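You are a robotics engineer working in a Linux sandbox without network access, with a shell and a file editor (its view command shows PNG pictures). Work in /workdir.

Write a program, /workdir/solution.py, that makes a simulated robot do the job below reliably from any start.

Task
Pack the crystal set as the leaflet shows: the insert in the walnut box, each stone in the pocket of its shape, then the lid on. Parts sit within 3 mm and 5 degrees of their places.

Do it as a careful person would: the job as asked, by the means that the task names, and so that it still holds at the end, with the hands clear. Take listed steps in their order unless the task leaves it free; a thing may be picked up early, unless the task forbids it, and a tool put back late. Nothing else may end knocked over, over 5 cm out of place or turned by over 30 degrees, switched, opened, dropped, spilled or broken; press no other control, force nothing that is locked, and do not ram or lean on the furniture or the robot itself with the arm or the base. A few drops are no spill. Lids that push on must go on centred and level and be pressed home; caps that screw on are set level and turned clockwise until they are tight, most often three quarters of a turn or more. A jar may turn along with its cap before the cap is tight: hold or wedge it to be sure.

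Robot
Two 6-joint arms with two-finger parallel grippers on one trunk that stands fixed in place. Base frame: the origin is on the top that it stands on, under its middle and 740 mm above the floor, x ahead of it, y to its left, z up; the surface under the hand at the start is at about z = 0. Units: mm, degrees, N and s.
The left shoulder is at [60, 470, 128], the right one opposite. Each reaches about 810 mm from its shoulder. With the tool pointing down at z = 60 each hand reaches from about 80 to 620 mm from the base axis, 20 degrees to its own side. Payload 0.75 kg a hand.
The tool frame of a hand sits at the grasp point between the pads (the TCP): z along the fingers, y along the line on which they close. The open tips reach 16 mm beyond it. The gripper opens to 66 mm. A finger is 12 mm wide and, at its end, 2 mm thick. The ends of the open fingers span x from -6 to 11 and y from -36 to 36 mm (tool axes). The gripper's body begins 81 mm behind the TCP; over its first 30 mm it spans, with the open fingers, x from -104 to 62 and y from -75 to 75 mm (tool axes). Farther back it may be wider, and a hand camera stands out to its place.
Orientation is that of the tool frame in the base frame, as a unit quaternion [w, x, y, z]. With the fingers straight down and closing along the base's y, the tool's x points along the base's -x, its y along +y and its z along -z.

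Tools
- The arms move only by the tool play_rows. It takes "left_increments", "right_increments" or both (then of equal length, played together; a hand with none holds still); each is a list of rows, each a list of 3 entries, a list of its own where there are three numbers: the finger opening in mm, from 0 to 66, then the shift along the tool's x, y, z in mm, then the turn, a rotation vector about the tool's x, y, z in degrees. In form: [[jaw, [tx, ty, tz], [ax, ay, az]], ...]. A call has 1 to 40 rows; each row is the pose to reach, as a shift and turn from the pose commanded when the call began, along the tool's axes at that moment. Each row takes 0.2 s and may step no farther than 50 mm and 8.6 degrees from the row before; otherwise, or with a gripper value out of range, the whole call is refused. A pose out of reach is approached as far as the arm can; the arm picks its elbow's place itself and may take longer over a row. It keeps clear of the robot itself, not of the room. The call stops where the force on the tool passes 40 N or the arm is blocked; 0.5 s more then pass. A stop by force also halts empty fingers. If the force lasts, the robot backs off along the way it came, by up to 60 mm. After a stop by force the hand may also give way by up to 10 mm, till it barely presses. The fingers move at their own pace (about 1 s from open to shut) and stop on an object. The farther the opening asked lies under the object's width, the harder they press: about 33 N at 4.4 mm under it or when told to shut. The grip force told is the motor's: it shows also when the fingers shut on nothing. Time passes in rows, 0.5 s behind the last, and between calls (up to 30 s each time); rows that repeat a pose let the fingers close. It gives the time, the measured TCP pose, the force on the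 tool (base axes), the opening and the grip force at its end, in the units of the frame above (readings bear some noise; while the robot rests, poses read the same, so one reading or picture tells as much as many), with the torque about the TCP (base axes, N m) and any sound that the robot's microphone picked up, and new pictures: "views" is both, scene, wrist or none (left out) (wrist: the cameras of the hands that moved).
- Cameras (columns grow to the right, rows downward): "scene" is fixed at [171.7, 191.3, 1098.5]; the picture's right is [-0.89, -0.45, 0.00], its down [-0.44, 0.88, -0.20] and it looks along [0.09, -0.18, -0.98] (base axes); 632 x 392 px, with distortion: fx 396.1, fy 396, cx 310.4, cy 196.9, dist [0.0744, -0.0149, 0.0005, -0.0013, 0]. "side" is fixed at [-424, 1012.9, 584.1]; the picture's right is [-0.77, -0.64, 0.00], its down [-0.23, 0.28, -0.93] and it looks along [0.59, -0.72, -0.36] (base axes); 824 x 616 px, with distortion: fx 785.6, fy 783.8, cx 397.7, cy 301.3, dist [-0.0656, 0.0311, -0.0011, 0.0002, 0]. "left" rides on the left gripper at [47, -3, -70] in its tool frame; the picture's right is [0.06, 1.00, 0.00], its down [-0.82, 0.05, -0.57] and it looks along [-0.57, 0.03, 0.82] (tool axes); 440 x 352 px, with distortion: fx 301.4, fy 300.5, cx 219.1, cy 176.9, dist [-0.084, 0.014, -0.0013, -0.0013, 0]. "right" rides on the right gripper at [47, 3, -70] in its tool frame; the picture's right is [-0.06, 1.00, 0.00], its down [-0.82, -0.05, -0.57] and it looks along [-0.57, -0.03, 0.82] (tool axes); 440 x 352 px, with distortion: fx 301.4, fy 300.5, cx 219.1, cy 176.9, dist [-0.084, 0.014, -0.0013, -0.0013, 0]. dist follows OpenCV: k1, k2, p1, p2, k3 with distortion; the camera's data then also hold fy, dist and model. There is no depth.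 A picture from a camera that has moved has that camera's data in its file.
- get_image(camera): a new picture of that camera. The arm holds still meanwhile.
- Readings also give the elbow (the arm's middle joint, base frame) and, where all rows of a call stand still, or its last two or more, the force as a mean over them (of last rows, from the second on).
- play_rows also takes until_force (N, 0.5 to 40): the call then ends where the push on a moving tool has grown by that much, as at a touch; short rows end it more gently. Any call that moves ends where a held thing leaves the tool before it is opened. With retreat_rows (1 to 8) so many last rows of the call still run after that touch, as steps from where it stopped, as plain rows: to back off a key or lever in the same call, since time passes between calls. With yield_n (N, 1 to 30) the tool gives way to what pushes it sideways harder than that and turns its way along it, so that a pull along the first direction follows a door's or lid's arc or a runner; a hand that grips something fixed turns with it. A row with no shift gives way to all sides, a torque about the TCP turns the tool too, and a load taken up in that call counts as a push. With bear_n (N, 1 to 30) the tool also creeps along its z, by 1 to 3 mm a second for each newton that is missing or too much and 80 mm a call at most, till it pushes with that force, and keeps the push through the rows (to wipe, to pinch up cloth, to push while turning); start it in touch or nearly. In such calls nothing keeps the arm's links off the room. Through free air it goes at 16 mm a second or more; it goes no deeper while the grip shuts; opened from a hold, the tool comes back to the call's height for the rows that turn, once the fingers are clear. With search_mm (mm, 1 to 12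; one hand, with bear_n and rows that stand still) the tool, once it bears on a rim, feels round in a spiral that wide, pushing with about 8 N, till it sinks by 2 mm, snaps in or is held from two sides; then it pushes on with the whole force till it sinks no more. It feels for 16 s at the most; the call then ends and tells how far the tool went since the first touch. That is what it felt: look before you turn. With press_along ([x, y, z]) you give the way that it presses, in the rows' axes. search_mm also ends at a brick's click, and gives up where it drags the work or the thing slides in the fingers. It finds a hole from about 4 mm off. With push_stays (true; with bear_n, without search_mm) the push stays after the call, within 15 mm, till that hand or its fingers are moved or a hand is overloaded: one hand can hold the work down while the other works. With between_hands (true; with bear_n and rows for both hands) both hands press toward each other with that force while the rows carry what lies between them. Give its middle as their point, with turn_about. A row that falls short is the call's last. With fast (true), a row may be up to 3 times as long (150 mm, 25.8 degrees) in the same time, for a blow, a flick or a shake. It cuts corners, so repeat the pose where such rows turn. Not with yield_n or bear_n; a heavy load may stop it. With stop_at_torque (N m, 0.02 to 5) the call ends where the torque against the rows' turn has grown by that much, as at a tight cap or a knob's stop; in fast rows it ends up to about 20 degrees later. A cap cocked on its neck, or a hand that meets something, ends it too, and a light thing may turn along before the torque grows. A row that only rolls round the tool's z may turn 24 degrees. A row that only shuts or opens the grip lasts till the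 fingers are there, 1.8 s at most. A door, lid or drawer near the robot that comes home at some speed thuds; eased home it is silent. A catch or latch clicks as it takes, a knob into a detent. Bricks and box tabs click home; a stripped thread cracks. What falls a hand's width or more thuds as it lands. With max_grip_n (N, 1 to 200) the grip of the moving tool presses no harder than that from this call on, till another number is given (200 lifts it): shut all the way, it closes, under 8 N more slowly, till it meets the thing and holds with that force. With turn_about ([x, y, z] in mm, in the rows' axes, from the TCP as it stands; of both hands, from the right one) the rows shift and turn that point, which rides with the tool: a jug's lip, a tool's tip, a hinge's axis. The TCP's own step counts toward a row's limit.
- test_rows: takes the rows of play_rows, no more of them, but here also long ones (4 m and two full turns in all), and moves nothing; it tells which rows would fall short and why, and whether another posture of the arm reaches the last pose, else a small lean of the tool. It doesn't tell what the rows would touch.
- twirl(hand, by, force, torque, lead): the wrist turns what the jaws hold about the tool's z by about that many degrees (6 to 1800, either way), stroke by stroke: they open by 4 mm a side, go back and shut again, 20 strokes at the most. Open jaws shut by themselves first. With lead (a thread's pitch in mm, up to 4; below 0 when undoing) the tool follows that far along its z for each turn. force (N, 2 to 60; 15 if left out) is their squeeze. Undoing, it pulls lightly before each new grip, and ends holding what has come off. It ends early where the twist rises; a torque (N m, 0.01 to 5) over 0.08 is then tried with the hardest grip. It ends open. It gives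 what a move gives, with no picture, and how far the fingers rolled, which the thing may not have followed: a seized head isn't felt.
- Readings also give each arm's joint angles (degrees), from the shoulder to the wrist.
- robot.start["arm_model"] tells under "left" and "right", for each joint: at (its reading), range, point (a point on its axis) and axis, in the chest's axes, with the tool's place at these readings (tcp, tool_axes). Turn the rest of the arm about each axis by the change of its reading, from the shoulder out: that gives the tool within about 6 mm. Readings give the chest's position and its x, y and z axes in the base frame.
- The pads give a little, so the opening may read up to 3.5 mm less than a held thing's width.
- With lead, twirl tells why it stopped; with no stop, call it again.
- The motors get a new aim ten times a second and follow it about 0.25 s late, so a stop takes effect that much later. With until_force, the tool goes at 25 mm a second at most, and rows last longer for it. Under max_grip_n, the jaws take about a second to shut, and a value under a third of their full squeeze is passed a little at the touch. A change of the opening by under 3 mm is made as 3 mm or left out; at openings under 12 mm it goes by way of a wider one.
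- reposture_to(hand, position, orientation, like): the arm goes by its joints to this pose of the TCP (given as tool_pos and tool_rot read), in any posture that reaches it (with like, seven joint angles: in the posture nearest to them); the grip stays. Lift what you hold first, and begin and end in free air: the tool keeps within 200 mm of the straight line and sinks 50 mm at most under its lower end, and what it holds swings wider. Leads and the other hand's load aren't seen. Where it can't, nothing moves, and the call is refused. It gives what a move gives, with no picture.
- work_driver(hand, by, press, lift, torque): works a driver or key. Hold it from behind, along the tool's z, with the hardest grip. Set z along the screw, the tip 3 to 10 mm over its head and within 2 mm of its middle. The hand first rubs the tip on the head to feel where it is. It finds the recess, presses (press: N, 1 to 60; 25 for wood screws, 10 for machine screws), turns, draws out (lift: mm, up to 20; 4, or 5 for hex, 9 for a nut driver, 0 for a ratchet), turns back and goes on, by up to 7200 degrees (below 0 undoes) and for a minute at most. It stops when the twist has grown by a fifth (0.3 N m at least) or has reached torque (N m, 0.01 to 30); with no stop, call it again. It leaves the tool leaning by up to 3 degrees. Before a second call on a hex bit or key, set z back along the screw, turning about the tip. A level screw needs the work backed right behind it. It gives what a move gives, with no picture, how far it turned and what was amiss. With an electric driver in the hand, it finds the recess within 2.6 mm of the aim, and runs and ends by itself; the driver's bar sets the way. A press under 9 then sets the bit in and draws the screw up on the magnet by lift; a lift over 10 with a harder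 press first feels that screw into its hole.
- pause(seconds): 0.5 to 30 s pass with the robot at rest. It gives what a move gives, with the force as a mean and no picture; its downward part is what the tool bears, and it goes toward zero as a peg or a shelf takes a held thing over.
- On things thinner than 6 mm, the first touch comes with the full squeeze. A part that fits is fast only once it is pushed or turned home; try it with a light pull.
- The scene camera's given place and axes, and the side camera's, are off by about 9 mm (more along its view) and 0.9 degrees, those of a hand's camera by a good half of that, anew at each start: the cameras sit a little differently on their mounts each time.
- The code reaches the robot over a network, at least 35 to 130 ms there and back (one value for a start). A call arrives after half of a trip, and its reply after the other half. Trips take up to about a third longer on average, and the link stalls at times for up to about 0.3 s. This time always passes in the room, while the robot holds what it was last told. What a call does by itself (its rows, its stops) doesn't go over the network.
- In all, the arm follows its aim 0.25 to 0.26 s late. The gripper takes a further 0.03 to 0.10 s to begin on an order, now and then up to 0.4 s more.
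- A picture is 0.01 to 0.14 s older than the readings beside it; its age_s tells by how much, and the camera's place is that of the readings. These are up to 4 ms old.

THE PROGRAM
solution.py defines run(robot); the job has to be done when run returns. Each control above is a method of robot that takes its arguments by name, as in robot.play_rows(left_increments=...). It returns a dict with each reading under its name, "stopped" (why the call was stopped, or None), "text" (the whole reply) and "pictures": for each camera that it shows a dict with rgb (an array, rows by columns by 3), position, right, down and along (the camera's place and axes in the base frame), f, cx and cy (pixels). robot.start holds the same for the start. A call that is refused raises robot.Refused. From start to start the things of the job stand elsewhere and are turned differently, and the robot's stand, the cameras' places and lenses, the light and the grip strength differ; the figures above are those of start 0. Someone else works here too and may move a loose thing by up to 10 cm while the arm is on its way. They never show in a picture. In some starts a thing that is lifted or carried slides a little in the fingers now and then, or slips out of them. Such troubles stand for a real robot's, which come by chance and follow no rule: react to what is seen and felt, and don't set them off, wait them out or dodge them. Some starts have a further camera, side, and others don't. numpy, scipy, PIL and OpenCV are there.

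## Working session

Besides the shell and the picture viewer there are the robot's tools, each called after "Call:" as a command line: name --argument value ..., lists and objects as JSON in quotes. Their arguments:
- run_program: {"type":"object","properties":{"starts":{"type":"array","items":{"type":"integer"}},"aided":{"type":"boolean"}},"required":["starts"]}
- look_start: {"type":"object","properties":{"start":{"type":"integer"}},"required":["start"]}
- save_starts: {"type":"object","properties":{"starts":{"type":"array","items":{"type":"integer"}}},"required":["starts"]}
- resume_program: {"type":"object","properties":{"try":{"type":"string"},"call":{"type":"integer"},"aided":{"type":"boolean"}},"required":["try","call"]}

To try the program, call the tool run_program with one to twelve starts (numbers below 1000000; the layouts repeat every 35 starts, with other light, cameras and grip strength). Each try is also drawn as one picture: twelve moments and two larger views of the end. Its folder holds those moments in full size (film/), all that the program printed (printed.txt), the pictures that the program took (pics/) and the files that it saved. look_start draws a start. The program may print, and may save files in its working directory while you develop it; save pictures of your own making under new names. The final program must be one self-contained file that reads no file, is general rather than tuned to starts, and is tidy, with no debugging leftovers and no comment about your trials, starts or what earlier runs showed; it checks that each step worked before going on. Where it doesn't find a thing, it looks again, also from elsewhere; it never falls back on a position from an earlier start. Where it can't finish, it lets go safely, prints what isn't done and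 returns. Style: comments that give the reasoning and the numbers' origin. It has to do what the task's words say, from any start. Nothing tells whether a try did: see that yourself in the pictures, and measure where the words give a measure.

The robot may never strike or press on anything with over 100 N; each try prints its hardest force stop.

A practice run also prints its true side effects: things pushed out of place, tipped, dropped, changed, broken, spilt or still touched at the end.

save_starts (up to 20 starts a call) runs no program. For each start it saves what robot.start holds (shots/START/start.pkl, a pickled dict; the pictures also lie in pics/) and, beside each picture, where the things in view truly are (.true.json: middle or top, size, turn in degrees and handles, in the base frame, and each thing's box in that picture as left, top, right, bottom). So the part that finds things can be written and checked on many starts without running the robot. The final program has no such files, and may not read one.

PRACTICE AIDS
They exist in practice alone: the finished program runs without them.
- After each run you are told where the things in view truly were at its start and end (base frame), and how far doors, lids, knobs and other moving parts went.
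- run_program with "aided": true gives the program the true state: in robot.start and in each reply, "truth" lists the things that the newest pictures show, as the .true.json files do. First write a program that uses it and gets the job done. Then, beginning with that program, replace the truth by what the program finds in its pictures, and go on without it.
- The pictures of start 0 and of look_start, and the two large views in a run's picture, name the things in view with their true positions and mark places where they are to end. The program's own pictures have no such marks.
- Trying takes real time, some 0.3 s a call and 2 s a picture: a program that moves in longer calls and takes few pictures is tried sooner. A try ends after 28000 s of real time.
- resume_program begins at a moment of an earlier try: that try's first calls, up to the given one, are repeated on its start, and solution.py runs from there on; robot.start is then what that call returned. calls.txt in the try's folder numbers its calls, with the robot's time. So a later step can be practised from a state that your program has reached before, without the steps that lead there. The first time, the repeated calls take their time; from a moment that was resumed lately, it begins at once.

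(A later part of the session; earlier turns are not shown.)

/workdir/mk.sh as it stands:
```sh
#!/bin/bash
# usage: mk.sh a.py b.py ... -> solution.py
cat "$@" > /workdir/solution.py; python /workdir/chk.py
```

```bash
cd /workdir && cat src/p6_scene.py src/p7_search.py
```

```text
# ---------------------------------------------------------------------------- finding things


class Trouble(Exception):
    """A step has failed and cannot be put right."""


def standing(across, around, height=0.15):
    """Spread of the pose of something that stands on a level surface."""
    return across, across, height, 0.05, 0.05, around


class Scene:
    """The two arms and the parts, and the ways to find a part and to measure its pose."""

    def __init__(self, robot):
        self.belief = Belief()
        self.left, self.right = (Arm(robot, side, self.belief) for side in ("left", "right"))
        self.cradle, self.box, self.insert, self.lid = (make().join(self.belief) for make in (make_cradle, make_box, make_insert, make_lid))
        self.stones = [Stone(name).join(self.belief).belongs(self.insert, pocket_place(number), POCKET_DEPTH, STONES[name][4])
                       for number, name in enumerate(STONES)]
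        self.insert.belongs(self.box, shift(z=BOX_FLOOR), BOX_SIZE[2] - BOX_FLOOR)
        # The insert stands proud of the box, and the lid goes over it down to the box's rim.
        self.lid.belongs(self.insert, shift(z=self.insert.depth), INSERT_SIZE[2] - self.insert.depth)
        self.parts = [self.insert, *self.stones, self.lid]

    def fit(self, view, part, reaches=(4, 2, 2), behind=(), guess=None, image=None, edges=None):
        """Matches a part to the picture, leaving out what the fingers and the given parts hide."""
        arm, free = view.arm, view.free.copy()
        if part.holder is arm and part in self.stones:
            free[:] = 1                                     # the camera looks in between the pads
        for other in behind:
            view.cover(free, apply(inv(view.camera), other.body()))

        def predict(state):
            if part.holder is arm:
                return inv(arm.mount(state)) @ part.local(state)
            return inv(arm.camera(state, view.joints)) @ part.pose(state)

        unknowns = np.r_[part.index, arm.mount_error] if part.holder is arm else np.r_[part.unknowns, arm.unknowns]
        image = view.rgb if image is None else image
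        return self.belief.match(view, image, free, part.edges if edges is None else edges, predict, unknowns, reaches, guess, part.depth_error)

    def fit_box(self, view, guess=None):
        """Matches the empty box and its cradle as one."""
        # The dark outline has no look-alikes near it, so it can be sought from far off first.
        outline = np.concatenate([rim(self.box.outline, BOX_SIZE[2], HIDDEN, LIGHTER, 4),
                                  rim(rectangle(*CRADLE_INSIDE), CRADLE_SIZE[2], LIGHTER, HIDDEN, 4)])
        light = cv2.GaussianBlur(np.dstack([100 * (1 - walnut_likeness(view.rgb))] * 3).astype(np.float32), (0, 0), 1)
        guesses = [self.fit(view, self.cradle, (reach, 12, 6), guess=guess, image=light, edges=outline).placed for reach in (8, 20, 40)]
        edges = np.concatenate([self.box.edges, self.cradle.edges])
        return max((self.fit(view, self.cradle, guess=start, edges=edges) for start in guesses + [guess]), key=Match.merit)

    def trust(self, view, match, share=0.6, count=25):
        """Takes a match into the belief if enough edges agree and it is no wild jump."""
        good = match.share >= share and match.support >= share / 2 and match.count >= count and match.surprise < 6
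        if good:
            self.belief.accept(match)
            view.camera = view.arm.camera(joints=view.joints)
        return good

    def candidates(self, views, part, frame, half_size, yaws=range(0, 180, 3), count=1):
        """Where a long part may lie, from its colour inside its outline and none round it."""
        plan = Plan(views, frame @ shift(z=part.height), half_size, 3.0)
        regions = [(widened(part.outline, 14), widened(part.outline, 4), -0.4)]
        if part is self.insert:
            likeness, regions = grey_likeness(plan.rgb), regions + [(part.outline, None, 0.6)]
        else:
            label = rectangle(*LABEL_SIZE)
            likeness = walnut_likeness(plan.rgb)
            regions += [(part.outline, label, 0.45), (label, None, -0.15 if part is self.lid else 0.15)]
        return [(score, place @ shift(z=-part.height)) for score, place in plan.matches(likeness, regions, yaws, count)]

    def calibrate(self, arm):
        """Learns the arm's errors from its fingers and from the box, seen from all sides."""
        y = arm.sign
        finger_views = []
        for vantage in ((250, 225 * y, 250, -90 * y), (170, 100 * y, 250, -20 * y), (330, 200 * y, 240, -120 * y), (200, 330 * y, 240, -50 * y)):
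            views = arm.go(hand_pose(*vantage, 10), jaw=30, look=True), arm.stay(OPEN, rows=4, look=True)
            finger_views += [view for view in views if arm.see_fingers(view)]
            arm.balance_colours(views[1])
            if len(finger_views) >= 2 and self.first_sight_of_box(views[1]):
                break
        else:
            raise Trouble(f"the {arm.side} hand's camera does not find the box")
        box_views, spot = [views[1]], apply(self.cradle.pose(), (-100 * y, 0, BOX_SIZE[2]))
        for swing, pitch, distance in ((-150, 15, 200), (-90, 5, 270), (-40, 5, 200), (0, -10, 160), (70, 0, 260), (140, 15, 200)):
            vantage = aimed_at(spot, distance, arm.outward(spot) + swing * y, pitch)
            # Between the camera's pole and the leaflet.
            if arm.can_reach(vantage) and 140 < vantage[0, 3] < 400:
                box_views.append(arm.go(vantage, look=True))
                self.trust(box_views[-1], self.fit_box(box_views[-1]), count=60)
        return finger_views, box_views

    def recalibrate(self, pictures):
        """Goes over all pictures again: the first fits were linearised degrees from the truth."""
        self.belief.cov[:] = 0
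        self.cradle.put(self.cradle.pose(), standing(20, 5))
        for arm, (finger_views, box_views) in pictures.items():
            self.belief.loosen(arm.unknowns, arm.OFFSETS + arm.MOUNT_ERROR + arm.WOBBLE)
            for view in finger_views:
                arm.see_fingers(view)
            seen = 0
            for view in box_views:
                self.belief.reset(arm.wobble, arm.WOBBLE)
                seen += self.trust(view, self.fit_box(view), count=60)
            self.belief.reset(arm.wobble, arm.WOBBLE)
            if seen < 3:
                raise Trouble(f"the {arm.side} arm could not be calibrated on the box")
        self.box.put(pose(), standing(0.2, 0.05, 0), self.cradle)

    def first_sight_of_box(self, view):
        known = self.cradle.base is not None
        for _, guess in self.candidates([view], self.box, shift(300, 50), (330, 400), count=3):
            # The leaflet shows the box with its -x end, which takes the cube, at the robot's left.
            guess = guess @ spin(z=180 * (guess[1, 0] > 0))
            if not known:
                self.cradle.put(guess, standing(40, 10))
            if self.trust(view, self.fit_box(view, inv(view.camera) @ guess), share=0.7, count=100):
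                return True
        self.cradle.base = self.cradle.base if known else None
        return False

    def dots_agree(self, view, placed):
        """The label's row of dots runs from red to purple; the wrong way round, text lies there."""
        spots = at_height([(LABEL_DOTS[0] * share, LABEL_DOTS[1]) for share in np.linspace(-1, 1, 7)], LID_SIZE[2])
        pixels = view.pixels(apply(placed, spots))
        red, _, blue = view.sample(view.rgb, pixels[None])[0].T + 1
        warmth = np.log(red / blue)
        return view.is_free(view.free, pixels).all() and warmth[:3].mean() - warmth[4:].mean() > 0.4

    def glimpses(self, views, part, lift=0):
        """Poses at which a part's colour shows in these pictures, the likeliest first."""
        for view in views:
            view.camera = view.arm.camera(joints=view.joints)
        aims = np.array([view.camera[:2, 3] + view.camera[:2, 2] * view.camera[2, 3] for view in views])
        frame, half_size = shift(*(aims.min(0) + aims.max(0)) / 2, lift), np.ptp(aims, axis=0) / 2 + 260
        if part not in self.stones:
            return [place for score, place in self.candidates(views, part, frame, half_size, count=3) if score > 0.3]
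        plan = Plan(views, frame @ shift(z=part.top), half_size, 2.0)
        blob = [(regular(16, 10), None, 0.7), (regular(16, 36), regular(16, 28), -0.3)]
        matches = plan.matches(stone_likeness(plan, part), blob, [0], count=6, apart=30)
        return [place @ shift(z=-part.top) for score, place in matches if score > 0.45]

    def locate(self, views, part):
        """Looks for a loose part in these pictures; if it is not made out, it keeps its last place."""
        last = None if part.base is None else part.pose()
        # A long part that has fallen may lie on the box or on the stones.
        for lift in (0,) if part in self.stones else (0, 20, 40):
            for guess in self.glimpses(views, part, lift):
                for view in sorted(views, key=lambda view: -view.coverage(guess, part))[:2]:
                    if self.stone_at(view, part, guess[:2, 3]) if part in self.stones else self.long_part_at(view, part, guess):
                        return True
        part.put(last, standing(2, 2))
        return False

    def long_part_at(self, view, part, guess):
        """Fits the insert or the lid both ways round: lying flat on the table, or propped up askew."""
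        top, ways = shift(z=part.height), []
        for base in (guess, guess @ spin(z=180)):
            starts = [(base @ top @ spin(x=roll) @ inv(top), (10, 10, 12, 10, 6, 3), 1.0) for roll in (0, -20, 20)]
            starts += [(base, standing(10, 3), 1.1)] * bool(guess[2, 3] < 1)
            fits = []
            for start, spread, favour in starts:
                part.put(start, spread)
                match = max((self.fit(view, part, (reach, 6, 4, 2, 2)) for reach in (5, 14)), key=Match.merit)
                if part is self.insert or self.dots_agree(view, match.placed):
                    fits.append((favour * match.merit(), start, match))
            ways += sorted(fits, key=lambda fit: fit[0])[-1:]
        ways.sort(key=lambda fit: -fit[0])
        if not ways or (len(ways) == 2 and ways[0][0] < 1.15 * ways[1][0]):
            return False
        _, part.base, match = ways[0]
        return self.trust(view, match, share=0.65, count=100)

    def stone_at(self, view, stone, spot):
        """Fits a stone that stands upright on table or tray; its top's outline gives its turn."""
        near = Plan([view], shift(*spot), (40, 40), 2.0)
        on_tray = near.seen.any() and np.mean(near.rgb[near.seen].mean(1) < 0.5 * TABLE_COLOUR.mean()) > 0.5
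        floor = TRAY_FLOOR * on_tray
        plan = Plan([view], shift(*spot, floor + stone.top), (36, 36), 0.5)
        likeness, light = stone_likeness(plan, stone) * plan.seen, plan.rgb.mean(2)
        if (likeness > 0.5).sum() < 100:
            return False
        # The sides get about half the light of the top.
        top = likeness * ramp(light / np.percentile(light[likeness > 0.5], 75), 0.55, 0.8)
        regions = [(stone.outline, widened(stone.outline, -3), 0.5), (widened(stone.outline, 3), stone.outline, -0.5)]
        guess = plan.matches(top, regions, range(0, stone.period, 4))[0][1]
        stone.put(guess @ shift(z=-stone.top), standing(2, 4, 0.4 if on_tray else 0.2))
        return self.trust(view, self.fit(view, stone), share=0.7, count=40)

    def fit_loose(self, view, stone):
        return self.fit(view, stone, (6, 3, 2), edges=stone.silhouette(apply(inv(stone.pose()), view.camera[:3, 3])))

    def fallen_stone_at(self, views, stone, spot):
        """Fits a stone in any pose: its patches of colour propose poses, and its edges choose."""
        shown = [(view, view.tangents(stone_mask(view.rgb, stone), spot)) for view in views]
        shown = [(view, planes) for view, planes in shown if planes is not None]
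        if len(shown) < 2:
            return False
        last, rated = stone.pose(), []
        for place in poses_within(stone, *zip(*shown)):
            stone.put(place, (3, 3, 3, 3, 3, 3))
            fits = [self.fit_loose(view, stone) for view, _ in shown]
            rated.append((np.mean([match.share - 0.03 * match.surprise for match in fits]), place))
        rating, place = max(rated, key=lambda entry: entry[0])
        stone.put(place if rating > 0.65 else last, (3, 3, 4, 4, 4, 4))
        return rating > 0.65 and sum(self.trust(view, self.fit_loose(view, stone)) for view in views) > 1


# ---------------------------------------------------------------------------- looking about

# Vantages (x, y, z, yaw, pitch) that cover the left arm's half of the table; the right arm has
# their mirror images. They keep the hand 100 mm clear of the leaflet and of the camera's pole.
VANTAGES = ((250, 60, 240, 0, 10), (170, 160, 200, 0, 12), (230, 290, 200, 0, 12), (300, 400, 200, -50, 12), (260, 540, 240, 10, 10))
MORE_VANTAGES = ((330, 200, 200, -20, 10), (380, 330, 200, 0, 0), (330, 480, 200, 60, 10), (290, 150, 220, -140, 10),
                 (230, 300, 220, -150, 10), (180, 20, 200, -60, 10))
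SAFE_HEIGHT = 100.0         # of an empty hand's TCP: its tips then pass 30 mm over the closed box


class Mishap(Exception):
    """A step has gone wrong in a way that a fresh attempt can put right."""


def extra(error, slack, limit):
    """A correction for an error: none within the slack, else a little more than it, up to the limit."""
    size = norm(error)
    return -error * min(size + slack, limit) / size if size > slack else 0 * error


def amiss(actual, wanted):
    """Shift and turn, in base axes, by which a pose is off."""
    return np.r_[actual[:3, 3] - wanted[:3, 3], turn_vector(actual[:3, :3] @ wanted[:3, :3].T)]


class Searcher(Scene):
    """Moves the empty hands about, to find the parts and to check that they are in place."""

    def __init__(self, robot):
        super().__init__(robot)
        self.busy, self.views = [self.left, self.right], []

    def park(self, arm):
        if arm in self.busy:
            self.busy.remove(arm)
            self.fly(arm, hand_pose(240, 400 * arm.sign, 220, -20 * arm.sign))

    def use(self, arm):
        """Only one arm is over the table's middle at a time."""
        self.park(self.right if arm is self.left else self.left)
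        self.busy = [arm]

    def fly(self, arm, target, **options):
        """Takes an empty hand up, over and down; it turns while it is away from the leaflet."""
        here = arm.pose()
        if here[2, 3] < SAFE_HEIGHT - 8:
            arm.go(shift(z=SAFE_HEIGHT - here[2, 3]) @ here, pace=CARRY)
        ends = [pose((min(end[0, 3], 330), end[1, 3], max(end[2, 3], SAFE_HEIGHT)), end[:3, :3]) for end in (arm.pose(), target)]
        far = norm(amiss(*ends)[:3]) > 60 or norm(amiss(*ends)[3:]) > 20
        route = [end for end, beyond in zip(ends, (here, target)) if far and (beyond[0, 3] > 350 or beyond[2, 3] < SAFE_HEIGHT - 8)]
        return arm.go(*filter(arm.can_reach, route), target, **options)

    def look(self, arm, vantage):
        self.use(arm)
        return self.fly(arm, vantage, jaw=OPEN, look=True)

    def vantages(self, arm, table):
        poses = (hand_pose(x, y * arm.sign, z, yaw * arm.sign, pitch) for x, y, z, yaw, pitch in table)
        return [(arm, vantage) for vantage in poses if arm.can_reach(vantage)]

    def vantages_of(self, point, distance, aside=0.0):
        """Views of a point from sides at least 17 degrees apart, by the handier arm first."""
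        found, rays = [], []
        for arm in sorted((self.left, self.right), key=lambda arm: norm(point - SHOULDER[arm.side]) - 150 * (arm in self.busy)):
            for pitch, swing in product((5, -10, -25), (0, -70, 70, -140, -35, 35)):
                vantage = aimed_at(point, distance, arm.outward(point) + swing * arm.sign + aside, pitch)
                ray = unit(point - (vantage @ arm.mount())[:3, 3])
                # Between the trunk and the leaflet, which leans back.
                clear = 120 < vantage[0, 3] < 330 + vantage[2, 3] / 2 and vantage[2, 3] > 70
                if clear and arm.can_reach(vantage) and all(ray @ other < np.cos(np.radians(17)) for other in rays):
                    found.append((arm, vantage))
                    rays.append(ray)
        return found

    def prepare(self):
        """Calibrates both arms on the empty box, and looks over the table."""
        pictures = {}
        for arm in (self.right, self.left):
            self.use(arm)
            pictures[arm] = self.calibrate(arm)
            self.views += [self.look(*vantage) for vantage in self.vantages(arm, VANTAGES)]
        self.recalibrate(pictures)
        found = [part for part in self.parts if self.locate(self.views, part)]
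        # What else has a stone's colour now, such as a bead, is never to be taken for it later.
        for stone in set(found) & set(self.stones):
            stone.look_alikes = [place[:3, 3] for place in self.glimpses(self.views, stone)
                                 if all(norm(place[:3, 3] - part.middle()) > 40 for part in found)]

    def search(self, part):
        """Looks round the part's last place first, then all over the table, and follows up each glimpse."""
        if part.base is None:
            last = (self.glimpses(self.views, part) + [self.cradle.pose()])[0][:3, 3]
        else:
            last = np.r_[part.middle()[:2], 0]
        everywhere = self.vantages(self.left, VANTAGES + MORE_VANTAGES) + self.vantages(self.right, VANTAGES + MORE_VANTAGES)
        everywhere.sort(key=lambda entry: (entry[0].sign * last[1] < 0, norm(entry[1][:3, 3] - last)))
        followed = 3 * part.look_alikes
        for vantage in self.vantages_of(last, 290 if part in self.stones else 360)[:4] + everywhere:
            spots = [place[:3, 3] for place in self.glimpses([self.look(*vantage)], part)]
            for spot in sorted(spots, key=lambda spot: norm(spot - last))[:2]:
                # A spot gets three chances, from other sides each time.
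                chance = sum(norm(spot - other) < 25 for other in followed)
                if chance < 3:
                    followed.append(spot)
                    if self.examine(part, spot + (0, 0, part.top), (0, 30, -30)[chance]):
                        return
        raise Trouble(f"the {part.name} is nowhere to be seen")

    def examine(self, part, spot, aside):
        """Looks at a spot from several sides; a part counts as found once two pictures agree on its pose."""
        views, met, found = [], part.base is not None, False
        for vantage in self.vantages_of(spot, 170 if part in self.stones else 320, aside)[:4]:
            views.append(self.look(*vantage))
            if found and self.track(views[-1], part, np.full(6, 0.1)):
                return True
            found = self.locate(views[-1:], part)
            if len(views) == 2 and not found and not self.glimpses(views, part):
                return False
        # All stones stand upright at first; only one that was met before can have fallen.
        return met and part in self.stones and self.fallen_stone_at(views, part, spot)

    def hiding(self, view, part):
        """The other parts that can stand between the camera and this one."""
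        def in_front(other):
            if other.holder is view.arm or other.holder is part:
                return True
            heights = other.body()[:, 2].max(), part.body()[:, 2].max()
            nearer = norm(other.pose()[:3, 3] - view.camera[:3, 3]) < norm(part.pose()[:3, 3] - view.camera[:3, 3])
            return heights[0] > heights[1] + 3 or (nearer and heights[0] > heights[1] - 3)

        return [other for other in self.parts + [self.box]
                if other is not part and other.base is not None and part.holder is not view.arm and in_front(other)]

    def see(self, view, part, reaches=(4, 2, 2), guess=None):
        """Matches what can be seen of a part; in the hand's shade a stone shows only its silhouette."""
        edges = part.crown if part.holder is part.host else part.edges
        if part in self.stones and part.holder is not part.host:
            edges = part.silhouette(inv(inv(view.camera) @ part.pose() if guess is None else guess)[:3, 3])
        return self.fit(view, part, reaches, self.hiding(view, part), guess, edges=edges)

    def track(self, view, part, spread):
        """Updates the pose of a part that may have moved by about this much; tells if it was seen."""
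        self.belief.loosen(part.index, spread)
        return self.trust(view, self.see(view, part)) or self.trust(view, self.see(view, part, (10, 5, 2, 2)), share=0.7)

    def track_box(self, view, unsure=None):
        """The box is loose and gets pushed about; its cradle ties the arm to the table."""
        self.trust(view, self.see(view, self.cradle))
        uppermost = next(part for part in (self.lid, self.insert, self.box) if part is self.box or part.holder is part.host)
        if uppermost is not unsure:
            self.belief.loosen(self.box.index, standing(0.3, 0.1, 0))
            self.track(view, uppermost, np.zeros(6))

    def place_of(self, part):
        """Of the places that a part's symmetry allows, the one nearest to how it is turned."""
        angle = heading(inv(part.host.pose() @ part.place) @ part.pose())
        return part.place @ spin(z=round(angle / part.period) * part.period)

    def offset(self, part):
        """The part's pose in the frame of its place."""
        return inv(part.host.pose() @ self.place_of(part)) @ part.pose()

    def views_of(self, part, *at_hand):
        """Pictures of a part's place, taken only as they are asked for."""
        yield from at_hand
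        place = part.host.pose() @ part.place
        if part in self.stones:
            vantages = self.vantages_of(apply(place, (0, 0, part.top)), 155)[:4]
        else:
            ends = [self.vantages_of(apply(place, (x, 0, part.top)), 230)[:3] for x in (70, -70)]
            vantages = [vantage for pair in zip(ends[0], ends[1][::-1]) for vantage in pair]
        for vantage in vantages:
            yield self.look(*vantage)

    def measure(self, part, *at_hand):
        """Measures a part that was let go at its place; tells if it is seen there in two pictures."""
        place, size = self.place_of(part), np.ptp(part.outline, axis=0)
        spread = (2, 2, 2.5, *np.minimum(np.degrees(2.5 / size[::-1]), 3), np.degrees(2 / size.max()))
        guesses, seen = [inv(part.host.pose()) @ part.pose(), place], 0
        part.put(guesses[0], spread, part.host)
        if part in self.stones:
            self.belief.loosen(self.box.index, standing(1.2, 0.3, 0))       # it has 1.8 mm of play
        for view in self.views_of(part, *at_hand):
            self.track_box(view, part)
            if seen:
                seen += self.track(view, part, np.zeros(6))
            else:
                fits = [self.see(view, part, (8, 4, 2, 2), inv(view.camera) @ part.host.pose() @ guess) for guess in guesses]
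                seen += self.trust(view, max(fits, key=Match.merit), share=0.7)
            if seen == 2:
                return True
        part.put(part.pose(), np.full(6, 2.0))
        return False
```

```bash
cd /workdir && cat src/p8_handling.py
```

```text
# ---------------------------------------------------------------------------- handling things

TURNING_PLACE = (280, 250)  # a long part can swing round here, clear of leaflet, pole and arm's foot
TOUCH, PUSH = 2.5, 6.0      # N; coming down freely, the force reading varies by about 1 N
FIRM = 32.0                 # N; push fits take up to 25 N, and the robot stops at 40 N
STIFFNESS = 2.5             # N for each mm that the command lies below what the hand touches
# Where to feel for an opening that leaves 1 mm of play: no point within 3.3 mm is 1 mm from these.
FEELING_SPOTS = np.vstack([[0, 0], regular(6, 1.3), regular(10, 2.6)])
MOST_LEAN = 37              # degrees; the camera and the gripper's body then still clear the table by 25 mm
TRUNK = regular(12, 45)


def grip_pose(x, y, z, yaw, pitch=0.0):
    """Hand pose that puts the middle between the fingertips on a point."""
    return hand_pose(x, y, z, yaw, pitch) @ shift(-FINGER_MIDDLE, 0, -FINGER_TIP)


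def lean(hand):
    return tilt(hand @ FINGERS_DOWN)


def upward(hand):
    """The steepest way up along the pads."""
    return unit((0, 0, 1) - hand[2, 1] * hand[:3, 1])


def giving_way(arm):
    """A sideways step that eases the drag which a push sets up, as the arm's joints yield unequally."""
    return -extra(0.2 * arm.force[:2], 0.5, 1.5)


class Handler(Searcher):
    """Picks parts up, carries them and sets them into their places."""

    def grips(self, part):
        """Hand poses in the part's frame, each with a cost; a lean only serves to reach farther.

        The tips sit high enough for the part to enter its place by 5 mm or more, and low
        enough to keep their hold if it slides by 6 mm.
        """
        if part in self.stones:
            spots = [(0, part.grip_y, z - part.pointed, line + 90, cost) for line in part.grip_lines for z, cost in ((8.5, 0), (12, 3))]
        else:
            spots = [(x, 0, 10 if part is self.insert else 15, 0, abs(x) / 2) for x in (0, -20, 20)]
        return [(cost, grip_pose(x, y, z, yaw + flip, pitch))
                for x, y, z, yaw, cost in spots for flip in (0, 180) for pitch in (0, -10, 10, -20, 20)]

    def room(self, part, place, grip, opening):
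        """Gap between the hand and what is in its way; what the part is set in counts as its ground."""
        own, (*roots, housing) = apply(place, part.corners), (apply(place @ grip, piece) for piece in hand_above(opening))
        fingers = [apply(place @ grip, finger) for finger in finger_ends(opening)]
        gaps = [gap(housing, TRUNK)] + [finger[:, 2].min() - own[:, 2].min() for finger in fingers]
        for other in self.parts + [self.box, self.cradle]:
            if other is not part and other.base is not None:
                body = other.body()
                top = body[:, 2].max()
                gaps += [gap(piece[piece[:, 2] < top + 5], body) - 5 for piece in roots + [housing] if piece[:, 2].min() < top + 5]
                if other in self.stones or gap(own, body) > -3:
                    gaps += [gap(finger, body) for finger in fingers if finger[:, 2].min() < top + 1.5]
        return min(gaps)

    def opening_for(self, part, place, grip):
        """As wide as the neighbours allow, so that the fingers pass the part without brushing it."""
        openings = [min(part.width(grip) + margin, OPEN) for margin in (20, 15, 11, 8, 6)]
        return next((opening for opening in openings if self.room(part, place, grip, opening) > 2), openings[-1])

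    def cost(self, arm, part, grip, place):
        """How awkward it is to hold a part at a place; infinite if the arm cannot do it."""
        hand = place @ grip
        if lean(hand) > MOST_LEAN or not (arm.can_reach(hand) and arm.can_reach(shift(z=50) @ hand)):
            return np.inf
        crowding = max(0.0, 2 - self.room(part, place, grip, min(part.width(grip) + 11, OPEN)))
        return 4 * crowding + lean(hand) / 2 + abs(arm.joints_for(hand)[5]) / 30

    def plans(self, part, start, goals, grips):
        """All ways (cost, arm, grip, goal) to take a part from the start to a goal, the best first."""
        plans = []
        for arm in (self.left, self.right):
            for cost, grip in grips:
                cost += self.cost(arm, part, grip, start)
                if cost < np.inf:
                    plans += [(cost + self.cost(arm, part, grip, goal), arm, grip, goal) for goal in goals]
        return sorted((plan for plan in plans if plan[0] < np.inf), key=lambda plan: plan[0])

    def sink(self, arm, hand):
        """Centres the hand over a pose and lets it down in steps too short to push hard on anything."""
        up = upward(hand)
        for count in range(20):
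            error = amiss(arm.pose(), hand)[:3]
            height, aside = error @ up, error - (error @ up) * up
            if arm.stopped or arm.force[2] > 1.5 * PUSH or (height < 1.8 and (norm(aside) < 1.2 or count > 11)):
                break
            down = np.clip(height - 1, 0, 6) * (norm(aside) < 1.6 or count > 4)
            arm.nudge(np.r_[extra(aside, 0.5, 3) - down * up, 0, 0, 0], arm.pose()[:3, 3])
        return amiss(arm.pose(), hand)[:3] @ up

    def take(self, arm, part, grip):
        """Grips a part. Someone may move it meanwhile, so it is checked to the last moment."""
        def check(view):
            # What a fallen stone leans on may hide much of it.
            if not self.track(view, part, standing(0.5, 0.5, 0.1)) and not fallen:
                raise Mishap(f"the {part.name} is not where it was")
            return part.pose() @ grip

        self.use(arm)
        fallen, hand = self.has_fallen(part), part.pose() @ grip
        opening, up = self.opening_for(part, part.pose(), grip), upward(hand)
        clear = ((part.body() - apply(hand, (FINGER_MIDDLE, 0, FINGER_TIP))) @ up).max() + (4 if part.height > part.top else 9)
        hand = check(self.fly(arm, pose((clear + 28) * up) @ hand, jaw=opening, look=True))
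        hand = check(arm.go(pose(clear * up) @ hand, pace=SLOW, look=True))
        if self.sink(arm, hand) > 5:
            raise Mishap(f"the hand does not get down to the {part.name}")
        arm.relax()
        self.sink(arm, check(arm.stay(look=True)))
        # Stone takes any squeeze; wood and plastic get what holds their weight with a wide margin.
        arm.stay(0, rows=2, max_grip_n=30 if part in self.stones else 20)
        # The pads give by up to 3.5 mm, and a stone may turn between them to a slimmer side.
        if not np.ptp(part.outline @ WAYS.T, axis=0).min() - 4.5 < arm.opening < part.width(grip) + 2:
            arm.stay(opening, rows=2)
            raise Mishap(f"the fingers did not get the {part.name}")
        if part.pose()[2, 3] < TRAY_FLOOR + 1 and tilt(part.pose()) < 2 and gap(part.body(), self.cradle.body()) > 0:
            part.home = upright(part.pose())
        held = inv(arm.pose()) @ part.pose()
        held[1, 3] = inv(grip)[1, 3]                        # the fingers have centred it
        part.put(held, (1.5, 1, 1, 1, 1, 3), arm)
        part.presses = 0

    def has_fallen(self, part):
        return part in self.stones and tilt(part.pose()) > 10

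    def holds(self, arm, part):
        """The slimmest stone is 19 mm wide."""
        return part.holder is arm and arm.opening > 12 and "left the tool" not in str(arm.stopped)

    def carry(self, arm, part, *places, pace=CARRY, look=False):
        """Moves the held part through these poses; with a look, finds out how it lies in the hand."""
        view = arm.go(*(place @ inv(part.local()) for place in places), pace=pace, look=look)
        if not self.holds(arm, part):
            raise Mishap(f"the {part.name} has slipped out of the fingers")
        if arm.stopped:
            raise Mishap(f"the way of the {part.name} is blocked")
        if look:
            part.in_sight = self.measure_held(view, part)
        return view

    def measure_held(self, view, part):
        """Mostly the part has not stirred; but it may have slid, swung or turned between the pads."""
        swing = 0.3 if part in self.stones else 0.1
        self.belief.loosen(part.index, (0.2, 0.1, 0.2, swing, swing, swing))
        match = self.see(view, part)
        if match.share < 0.85 or match.support < 0.6 or match.surprise > 5:
            self.belief.loosen(part.index, (3, 3, 3, 5, 5, 8))
            pads = shift(FINGER_MIDDLE, 0, 10)
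            moves = [shift(x, 0, z) @ spin(y=angle) for x in (0, -4, 4) for z in (0, 4, 8) for angle in (0, -8, 8)]
            moves += [shift(z=z) @ spin(z=angle) for z in (0, 4) for angle in (-12, 12) if part in self.stones]
            guesses = [inv(view.arm.mount()) @ pads @ move @ inv(pads) @ part.local() for move in moves]
            moved = max((self.see(view, part, (8, 4, 2, 2), guess) for guess in guesses), key=Match.merit)
            if moved.merit() > 1.15 * match.merit() or match.surprise > 5:
                match = moved
        return self.trust(view, match)

    def bring(self, arm, part, goal):
        """Lifts the held part and carries it over the goal, as low as is safe in case it falls."""
        # The joints' play makes the hand dip by up to 10 mm on the way.
        height = 13 + max(other.body()[:, 2].max() for other in self.parts + [self.box] if other is not part and other.base is not None)
        height = max(height, part.body()[:, 2].min() + 10)
        start, end = part.resting(part.pose(), height), part.resting(goal, height)
        self.carry(arm, part, start, pace=SLOW, look=True)
        if part in self.stones:
            route = [shift(330 - start[0, 3]) @ start] * bool(start[0, 3] > 350)
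        else:
            route = [level(*TURNING_PLACE, height, heading(place)) for place in (start, end)] * bool(abs(amiss(start, end)[5]) > 10)
        return self.carry(arm, part, *route, end, look=True)

    def lower(self, arm, part, goal, depth):
        """Lets the held part down till it is home, and feels for the opening if it lands on the rim.

        Even with the command at rest the hand wanders by about 1 mm, as much as the play. In touch
        it stands still, and a light push makes the part sink as soon as it slides over the opening.
        """
        tips = min(apply(inv(part.local()), finger)[:, 2].min() for finger in finger_ends(0))
        lowest = max(-2.5, depth - tips + 1.5)              # the fingertips stay above the rim
        idle, spot, tries, waits = arm.force[2], 0, 0, 0
        for _ in range(100):
            error = amiss(part.pose(), goal)
            height, push = error[2], arm.force[2] - idle
            if not self.holds(arm, part):
                raise Mishap(f"the {part.name} has slipped out of the fingers")
            # A tight fit resists more the deeper it is in, by up to about 2 N a millimetre.
            wanted = min(PUSH + 4 * max(0.0, depth - height), FIRM)
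            inside = height < depth - 3.5
            if height < lowest + 0.5 or (height < 1 and push > PUSH) or (inside and (arm.stopped or push > FIRM - 4)):
                return
            if arm.stopped:
                break
            error[:2] -= FEELING_SPOTS[spot]
            step = np.r_[extra(error[:2], 0.35, 1.5), -np.clip((wanted - push) / STIFFNESS, -1.5, min(2.5, height - lowest + 0.5)), 0, 0,
                         0.7 * extra(error[5:], np.degrees(0.3 / part.outline.max()), 0.5)]
            if push > wanted - TOUCH and not inside:
                tries += 1
                if norm(error[:2]) < 0.5 or tries > 5:
                    spot, tries = spot + 1, 0
                    if spot == len(FEELING_SPOTS):
                        break
            elif height > depth + 0.5 and push < TOUCH:
                step[3:5] = 0.5 * extra(error[3:5], 0.4, 1)
                if height > depth + 2:
                    idle += push / 2
                if norm(error[:2]) > 0.7 and waits < 5:
                    step[2], waits = -np.clip(height - depth - 2, 0, 2.5), waits + (height < depth + 3)
            elif height < depth - 1.5:
                step[:2], step[5] = giving_way(arm), 0
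            arm.nudge(step, part.pose()[:3, 3])
        raise Mishap(f"the {part.name} does not go down into its place")

    def press(self, part, x):
        """Presses a part home with the fingertips, set on its top at this x; returns the view from above."""
        place, top = part.host.pose() @ self.place_of(part), part.pose()
        # On the pointed stone the tips come to rest on the facets, a third of the way down.
        spots = [grip_pose(x, 0, (2 * part.height + part.top) / 3, yaw, pitch) for pitch in (0, -10, 10, -20, 20) for yaw in (0, 180)]
        arm, spot = min(product((self.left, self.right), spots),
                        key=lambda way: self.cost(way[0], part, way[1], place) + 10 * lean(way[1]) - 20 * (way[0] in self.busy))
        hand = level(*(top @ spot)[:3, 3], heading(top)) @ pose(rotation=spot[:3, :3])
        part.presses += 1
        self.use(arm)
        self.fly(arm, shift(z=28) @ hand, jaw=8 if part in self.stones else 28)
        arm.go(shift(z=8) @ hand, pace=SLOW)
        self.sink(arm, shift(z=2) @ hand)
        firm = FIRM / 2 if part in self.stones else FIRM
        for _ in range(20):
            push = arm.force[2]
            if arm.stopped or push > firm - 2 or amiss(arm.pose(), place @ spot)[2] < -4:
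                break
            sideways = giving_way(arm) if push > PUSH else extra(amiss(arm.pose(), hand)[:2], 0.7, 1.5)
            arm.nudge(np.r_[sideways, -min(4.0, (firm + 1 - push) / STIFFNESS / 1.3), 0, 0, 0], arm.pose()[:3, 3])
        off = amiss(arm.pose(), place @ spot)
        part.put(shift(*amiss(arm.pose(), hand)[:2], max(0.0, off[2])) @ level(*top[:2, 3], place[2, 3], heading(top)), np.full(6, 2.0))
        arm.relax()
        return arm.go(shift(z=45) @ hand, pace=SLOW, look=True)

    def release(self, arm, part):
        """Opens the fingers and draws them straight up; returns the view from there."""
        opening = self.opening_for(part, part.pose(), inv(part.local()))
        arm.relax()
        part.put(part.pose(), np.full(6, 2.0))
        arm.stay(opening, rows=2)
        return arm.go(shift(z=45) @ arm.pose(), pace=SLOW, look=True)

    def stand(self, arm, part, floor):
        """Lets the held part down till it touches, and lets go; tells if it is then seen to stand."""
        self.sink(arm, part.resting(part.pose(), floor - 2.5) @ inv(part.local()))
        view = self.release(arm, part)
        part.put(level(*part.middle()[:2], floor, heading(part.pose())), standing(1.5, 2))
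        return self.track(view, part, np.zeros(6))

    def set_down(self, arm, part, goal):
        """Stands the held part on a bare surface."""
        self.bring(arm, part, goal)
        self.carry(arm, part, shift(z=8) @ goal, pace=SLOW)
        return self.stand(arm, part, apply(goal, part.corners)[:, 2].min())

    def seat(self, arm, part, goal):
        """Sets the held part into its place."""
        place = inv(part.host.pose()) @ goal
        self.track_box(self.bring(arm, part, goal))
        for clearance in (16, 7):
            self.track_box(self.carry(arm, part, shift(z=part.depth + clearance) @ part.host.pose() @ place, pace=SLOW, look=True))
        if not part.in_sight:
            raise Mishap(f"the {part.name} cannot be made out in the hand")
        self.lower(arm, part, part.host.pose() @ place, part.depth)
        if not (self.measure(part, self.release(arm, part)) and self.settle(part)):
            raise Mishap(f"the {part.name} is not seen to sit in its place")

    def has_entered(self, part):
        """Whether a part is below its place's rim all round; a long one that nearly is, is worth one press."""
        off, margin = self.offset(part), 1.5 if part in self.stones or part.presses else -1
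        return apply(off, at_height(part.outline, 0))[:, 2].max() < part.depth - margin and norm(off[:2, 3]) < 6

    def settle(self, part):
        """Tells whether a part that was just measured is home; if it has entered but sticks, presses it."""
        while self.has_entered(part):
            off = self.offset(part)
            # Stones drop in by themselves; insert and lid are tight, and are pressed at least once.
            limit = 2.5 if part in self.stones or part.presses > 2 else 1.4 if part.presses else -np.inf
            if apply(off, at_height(part.outline, 0))[:, 2].max() < limit:
                if part.holder is not part.host:
                    part.put(self.place_of(part) @ off, np.full(6, 0.5), part.host)
                part.packed = True
                return True
            # The webs between the pockets lie 20, 60 and 100 mm from the middle.
            slope = off[2, 0] * part.outline.max()
            x = 0 if part in self.stones else np.sign(slope) * (100 if abs(slope) > 3 - part.presses else 20)
            if part.presses > 5 or not self.measure(part, self.press(part, x)):
                break
        if part.holder is part.host:
            part.put(part.pose(), np.full(6, 2.0))
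        return False
```

```bash
cd /workdir && cat src/p9_job.py; cat dev.py; cat nt.sh; cat sm.py
```

```text
# ---------------------------------------------------------------------------- the job

ATTEMPTS = 12


class Job(Handler):
    """Packs the parts in the leaflet's order; whatever goes wrong leads to a fresh look and try."""

    def __init__(self, robot):
        super().__init__(robot)
        self.chance = np.random.default_rng(0)

    def goals(self, part):
        return [part.host.pose() @ part.place @ spin(z=angle) for angle in range(0, 360, part.period)]

    def bare_places(self, part):
        """Where a part can stand free: for each spot, the best first, the turns that leave it room."""
        box_x, found = self.cradle.pose()[0, 3], []
        # Stones go beside the box, about midway between the arms.
        spots = [(box_x + x, y) for x in (-90, 90, -130) for y in (0, -40, 40, -80, 80) if box_x + x > 120]
        others = [other.body() for other in self.parts + [self.cradle] if other.base is not None and other is not part]
        for spot in spots if part in self.stones else [TURNING_PLACE, (box_x + 100, 80), (280, 350)]:
            places = [level(*spot, 0, yaw) for yaw in range(0, 360, 30)]
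            places = [place for place in places if all(gap(apply(place, part.corners), body) > 20 for body in others)]
            ground = Plan(self.views, shift(*spot), (30, 30), 5.0)
            on_tray = (ground.seen & (ground.rgb[..., 1] < 0.4 * TABLE_COLOUR[1])).mean() > 0.2
            found.append((on_tray, len(found), places))
        return [places for *_, places in sorted(found) if places]

    def relays(self, part):
        """Ways to stand a part where a hand that reaches its place can take it over."""
        # To get a stone out from between others, a less sure hold will do.
        grips = self.grips(part) + [(14, grip_pose(0, 0, 8, yaw)) for yaw in range(0, 360, 15) if part in self.stones]
        for places in self.bare_places(part):
            plans = []
            for place in places:
                onward = self.plans(part, place, self.goals(part), self.grips(part)[::5])
                if onward:
                    plans += [(cost + onward[0][0], *rest) for cost, *rest in self.plans(part, part.pose(), [place], grips)]
            if plans:
                return plans
        return []

    def rescues(self, stone):
        """Ways to stand a fallen stone up: the hand leans one way to take it and the other to set it down.

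        Let go within 30 degrees of upright it rights itself, as none tips over under 40 degrees.
        """
        start = stone.pose()
        lines = [(0, line) for line in stone.grip_lines] + [(8, np.degrees(np.arctan2(start[2, 0], -start[2, 1])))]
        # Across its sides, by a proper line or else the level one, with the tips 5 mm past its middle.
        grips = [(cost, hand_pose(0, 0, stone.top / 2, line + side, pitch) @ shift(-FINGER_MIDDLE, 0, 5 - FINGER_TIP))
                 for cost, line in lines for side in (90, -90) for pitch in range(-170, 180, 10)]
        grips = [(cost, grip) for cost, grip in grips if lean(start @ grip) < MOST_LEAN]
        for places in self.bare_places(stone):
            plans = []
            for (cost, grip), pitch in product(grips, range(-36, 37, 12)):
                turned = hand_pose(0, 0, 0, 0, pitch) @ inv(grip)
                turned = stone.resting(pose(-apply(turned, (0, 0, stone.top / 2))) @ turned, 0)
                left = tilt(turned) if stone.pointed else min(tilt(turned), 180 - tilt(turned))
                # The pointed stone may lie on a facet; from there it is turned onto its side first.
                if left < max(30, tilt(start) - 55 if stone.pointed and tilt(start) > 105 else 0):
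                    plans += self.plans(stone, start, [place @ turned for place in places], [(cost + 1.5 * left, grip)])
            if plans:
                return plans
        return []

    def advance(self, part, tries):
        """Moves a part into its place, or else to where it can be taken on from; tells if it is seen there."""
        plans = [] if self.has_fallen(part) else self.plans(part, part.pose(), self.goals(part), self.grips(part))
        # A stone is rather handed on than set in with a strong lean or with fingers in the way.
        direct = plans and (part not in self.stones or plans[0][0] < 20)
        if not direct:
            detours = self.rescues(part) if self.has_fallen(part) else self.relays(part)
            plans, direct = detours or plans, not detours
        if not plans:
            raise Mishap(f"no hand can get at the {part.name}")
        # The more tries it has taken, the more readily another way is chosen.
        _, arm, grip, goal = min(plans, key=lambda plan: plan[0] + 2 * tries * self.chance.random())
        self.take(arm, part, grip)
        if direct:
            self.seat(arm, part, goal)
        return direct or self.set_down(arm, part, goal)

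    def let_go(self, part):
        """Puts back what a hand still holds, or notes where it fell."""
        arm = part.holder
        if arm not in (self.left, self.right):
            return
        if self.holds(arm, part):
            places = [part.home] * (part.home is not None) + sum(self.bare_places(part), [])
            place = next((place for place in places if self.cost(arm, part, inv(part.local()), place) < 40), None)
            try:
                if place is not None:
                    self.set_down(arm, part, place)
            except Mishap as mishap:
                print(f"{mishap} while it is put back")
        if self.holds(arm, part):
            arm.relax()
            self.stand(arm, part, 0)
        elif part.holder is arm:
            part.put(level(*part.middle()[:2], 0, heading(part.pose())), standing(5, 5))

    def find_again(self, part):
        """A part that was lost over its place may well be in it; once in, a tight one is not pulled out."""
        if part.base is not None and norm(self.offset(part)[:2, 3]) < 8 and self.measure(part) and self.settle(part):
            return
        self.search(part)
        if not self.settle(part) and part not in self.stones and self.has_entered(part):
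            raise Mishap(f"the {part.name} sticks")

    def pack(self, part, known):
        tries = 0
        while not part.packed:
            if tries == ATTEMPTS:
                raise Trouble(f"the {part.name} would not go into its place")
            try:
                if not known:
                    self.find_again(part)
                known = part.packed or self.advance(part, tries)
            except Mishap as mishap:
                print(f"{mishap}; looking again")
                self.let_go(part)
                known = False
            tries += 1

    def review(self):
        """Makes sure that every stone is still in its pocket before the lid hides it."""
        unseen = self.stones
        for view in islice(self.views_of(self.insert), 4):
            self.track_box(view)
            unseen = [stone for stone in unseen if not self.track(view, stone, np.full(6, 0.3))]
            if not unseen:
                break
        for stone in unseen:
            stone.packed = False
            self.pack(stone, known=False)


def run(robot):
    job = Job(robot)
    try:
        job.prepare()
        for part in job.parts:
            if part is job.lid:
                job.review()
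            job.pack(part, known=part.base is not None)
        print("The set is packed.")
    except (Trouble, robot.Refused) as trouble:
        for part in job.parts:
            job.let_go(part)
        print(f"Stopped: {trouble}. Not packed: {', '.join(part.name for part in job.parts if not part.packed)}.")
    for arm in list(job.busy):
        job.park(arm)
# ---- development only
import pickle as _pk, time as _tm, os as _os
np.set_printoptions(precision=2, suppress=True, linewidth=200)
NOTE=[]
def note(*a):
    t=' '.join(str(round(x,2)) if isinstance(x,float) else str(x) for x in a); NOTE.append(t)
    if ECHO: print(t)
ECHO=False
class Logged:
    def __init__(s,robot): s.r=robot; s.start=robot.start; s.Refused=robot.Refused; s.log=[('start',{},robot.start)]; s.pics=0
    def __getattr__(s,n):
        def f(**k):
            r=getattr(s.r,n)(**k); s.log.append((n,k,r))
            if r.get('stopped'): note('  STOP',len(s.log)-1,r['stopped'])
            return r
        return f
class Replay:
    class Refused(Exception): pass
    def __init__(s,path,live=None,upto=10**9): s.log=_pk.load(open(path,'rb')); s.start=s.log[0][2]; s.k=0; s.live=live; s.upto=upto
    def __getattr__(s,n):
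        def f(**k):
            s.k+=1
            if s.k>s.upto: return getattr(s.live,n)(**k)
            if s.k>=len(s.log): raise EOFError
            r=s.log[s.k][2]
            if s.log[s.k][0]!=n or ('views' in k and k['views']!=s.log[s.k][1].get('views')): raise EOFError('diverged at %d'%s.k)
            return r
        return f
FITS=[]
_match=Belief.match
def _logged_match(self,view,image,free,edges,predict,index,reaches,*a):
    m=_match(self,view,image,free,edges,predict,index,reaches,*a); m.view=view; m.free=free
    m.name=getattr(CUR[0],'name','fingers'); CUR[0]=None; m.call=len(ROBOT[0].log)-1 if ROBOT else -1
    d=untwist(inv(predict(self.mean))@predict(m.mean))
    note(f'   fit{len(FITS)} c{m.call} {view.arm.side[0]} {m.name} n={m.count} sh={m.share:.2f}/{m.support:.2f} su={m.surprise:.1f}',d); FITS.append(m); return m
Belief.match=_logged_match
CUR=[None];ROBOT=[]
_fit=Scene.fit
def _logged_fit(self,view,part,*a,**k): CUR[0]=part; return _fit(self,view,part,*a,**k)
Scene.fit=_logged_fit
def picture(m,scale=2):
    im=(255*(np.clip(m.view.rgb[:,:,::-1],0,255)/255.)**.8*(0.75+.25*m.free[...,None])).astype(np.uint8); im=cv2.resize(im,None,fx=scale,fy=scale,interpolation=cv2.INTER_CUBIC)
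    if m.search.count:
        for u,g in zip((m.search.pixels+.5)*scale-.5,m.matched): cv2.circle(im,(int(round(u[0])),int(round(u[1]))),1,(0,255,0) if g else (0,0,255),-1)
    cv2.putText(im,f'{FITS.index(m)} c{m.call} {m.name} {m.count} {m.share:.2f}/{m.support:.2f}',(3,14),0,.5,(255,255,0),1,cv2.LINE_AA); return im
_real_run=globals().get('run')
def run(robot):
    t0=_tm.time(); r=Logged(robot); ROBOT[:]=[r]
    try: (globals().get('experiment') or _real_run)(r)
    finally:
        if not isinstance(robot,Replay):
            _pk.dump(r.log,open('log.pkl','wb')); open('notes.txt','w').write('\n'.join(NOTE)+'\n')
        print('calls',len(r.log),'pics',sum(bool(e[2].get('pictures')) for e in r.log),'real',round(_tm.time()-t0),'sim',[e[2]['time'] for e in r.log if 'time' in e[2]][-1])
def TRUE(p):
    for e in ROBOT[0].log[::-1][:3]:
        for t in e[2].get('truth') or []:
            if p.name in t['name']: return 'true',t['centre'],t['yaw'],t['tilt'],t['foot_top_z']
def _spy(cls,name,fmt):
    if cls not in globals() or not hasattr(globals()[cls],name): return
    C=globals()[cls]; f=getattr(C,name)
    def g(self,*a,**k):
        c=len(ROBOT[0].log)-1 if ROBOT else 0
        try: r=f(self,*a,**k)
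        except Exception as e: note(f'#{c}-{len(ROBOT[0].log)-1} {name} !!',repr(e)); raise
        note(f'#{c}-{len(ROBOT[0].log)-1 if ROBOT else 0} {name}',*fmt(self,r,*a)); return r
    setattr(C,name,g)
_spy('Job','take',lambda s,r,a,p,g:(a.side,p.name,'w',a.opening,'lean',round(lean(a.pose())),'off',untwist(p.local()@g),'at',p.pose()[:3,3]))
_spy('Job','measure_held',lambda s,r,v,p:(p.name,untwist(inv(p.base)@p.local())))
_spy('Job','lower',lambda s,r,a,p,g,d:(p.name,amiss(p.pose(),g),a.force,TRUE(p)))
_spy('Job','measure',lambda s,r,p,*v:(p.name,untwist(s.offset(p)) if r else None,TRUE(p)))
_spy('Job','press',lambda s,r,p,x:(p.name,x,TRUE(p)))
_spy('Job','set_down',lambda s,r,a,p,g:(p.name,r,'goal tilt',round(tilt(g)),'lean',round(lean(a.pose())),g[:3,3],TRUE(p)))
_spy('Job','examine',lambda s,r,p,spot,*_:(p.name,r,spot,*(() if not r else (p.middle(),round(tilt(p.pose())),round(heading(p.pose())))),TRUE(p)))
_spy('Job','review',lambda s,r:())
if 0: _spy('Job','locate',lambda s,r,v,p:(p.name,r,None if p.base is None else p.pose()[:3,3],None if p.base is None else heading(p.pose())))
_nudge=Arm.nudge
def _logged_nudge(self,step,point):
    import sys; L=sys._getframe(1).f_locals
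    note(f'     n{len(ROBOT[0].log)-1} e',L.get('error'),'F',self.force,'spot',L.get('spot') if isinstance(L.get('spot'),int) else '','step',np.round(step,1)); return _nudge(self,step,point)
Arm.nudge=_logged_nudge
#!/bin/bash
# nt.sh RUN [pattern] : step lines of a run
d=$(ls -d /workdir/runs/$1* | head -1)
grep -v "   fit" $d/notes.txt | grep -v "measure_held" | grep -v "^#30-30 locate" | grep -E "${2:-^#|STOP}" | sed -E 's/ +/ /g; s/\[ /[/g' | cut -c1-${3:-200}
"""sm.py RUNPREFIX... : one line per run with the final true offsets (aided runs) and what was printed"""
import sys,glob,pickle,re,numpy as np
for d in sorted(set(sum([glob.glob('/workdir/runs/%s*'%a) for a in sys.argv[1:]],[]))):
    print(d.split('/')[-1], '|'.join(l.strip().replace('; looking again','').replace('the ','') for l in open(d+'/printed.txt'))[:600])
```

```bash
cd /workdir && ./mk.sh src/p*.py dev.py x6.py && python -c "
import solution" && ls runs | tail -5 && cp -r src src_old4
```

```text
check ok 1833 lines
017_start9
018_start12
018_start9
019_start10
019_start12
```

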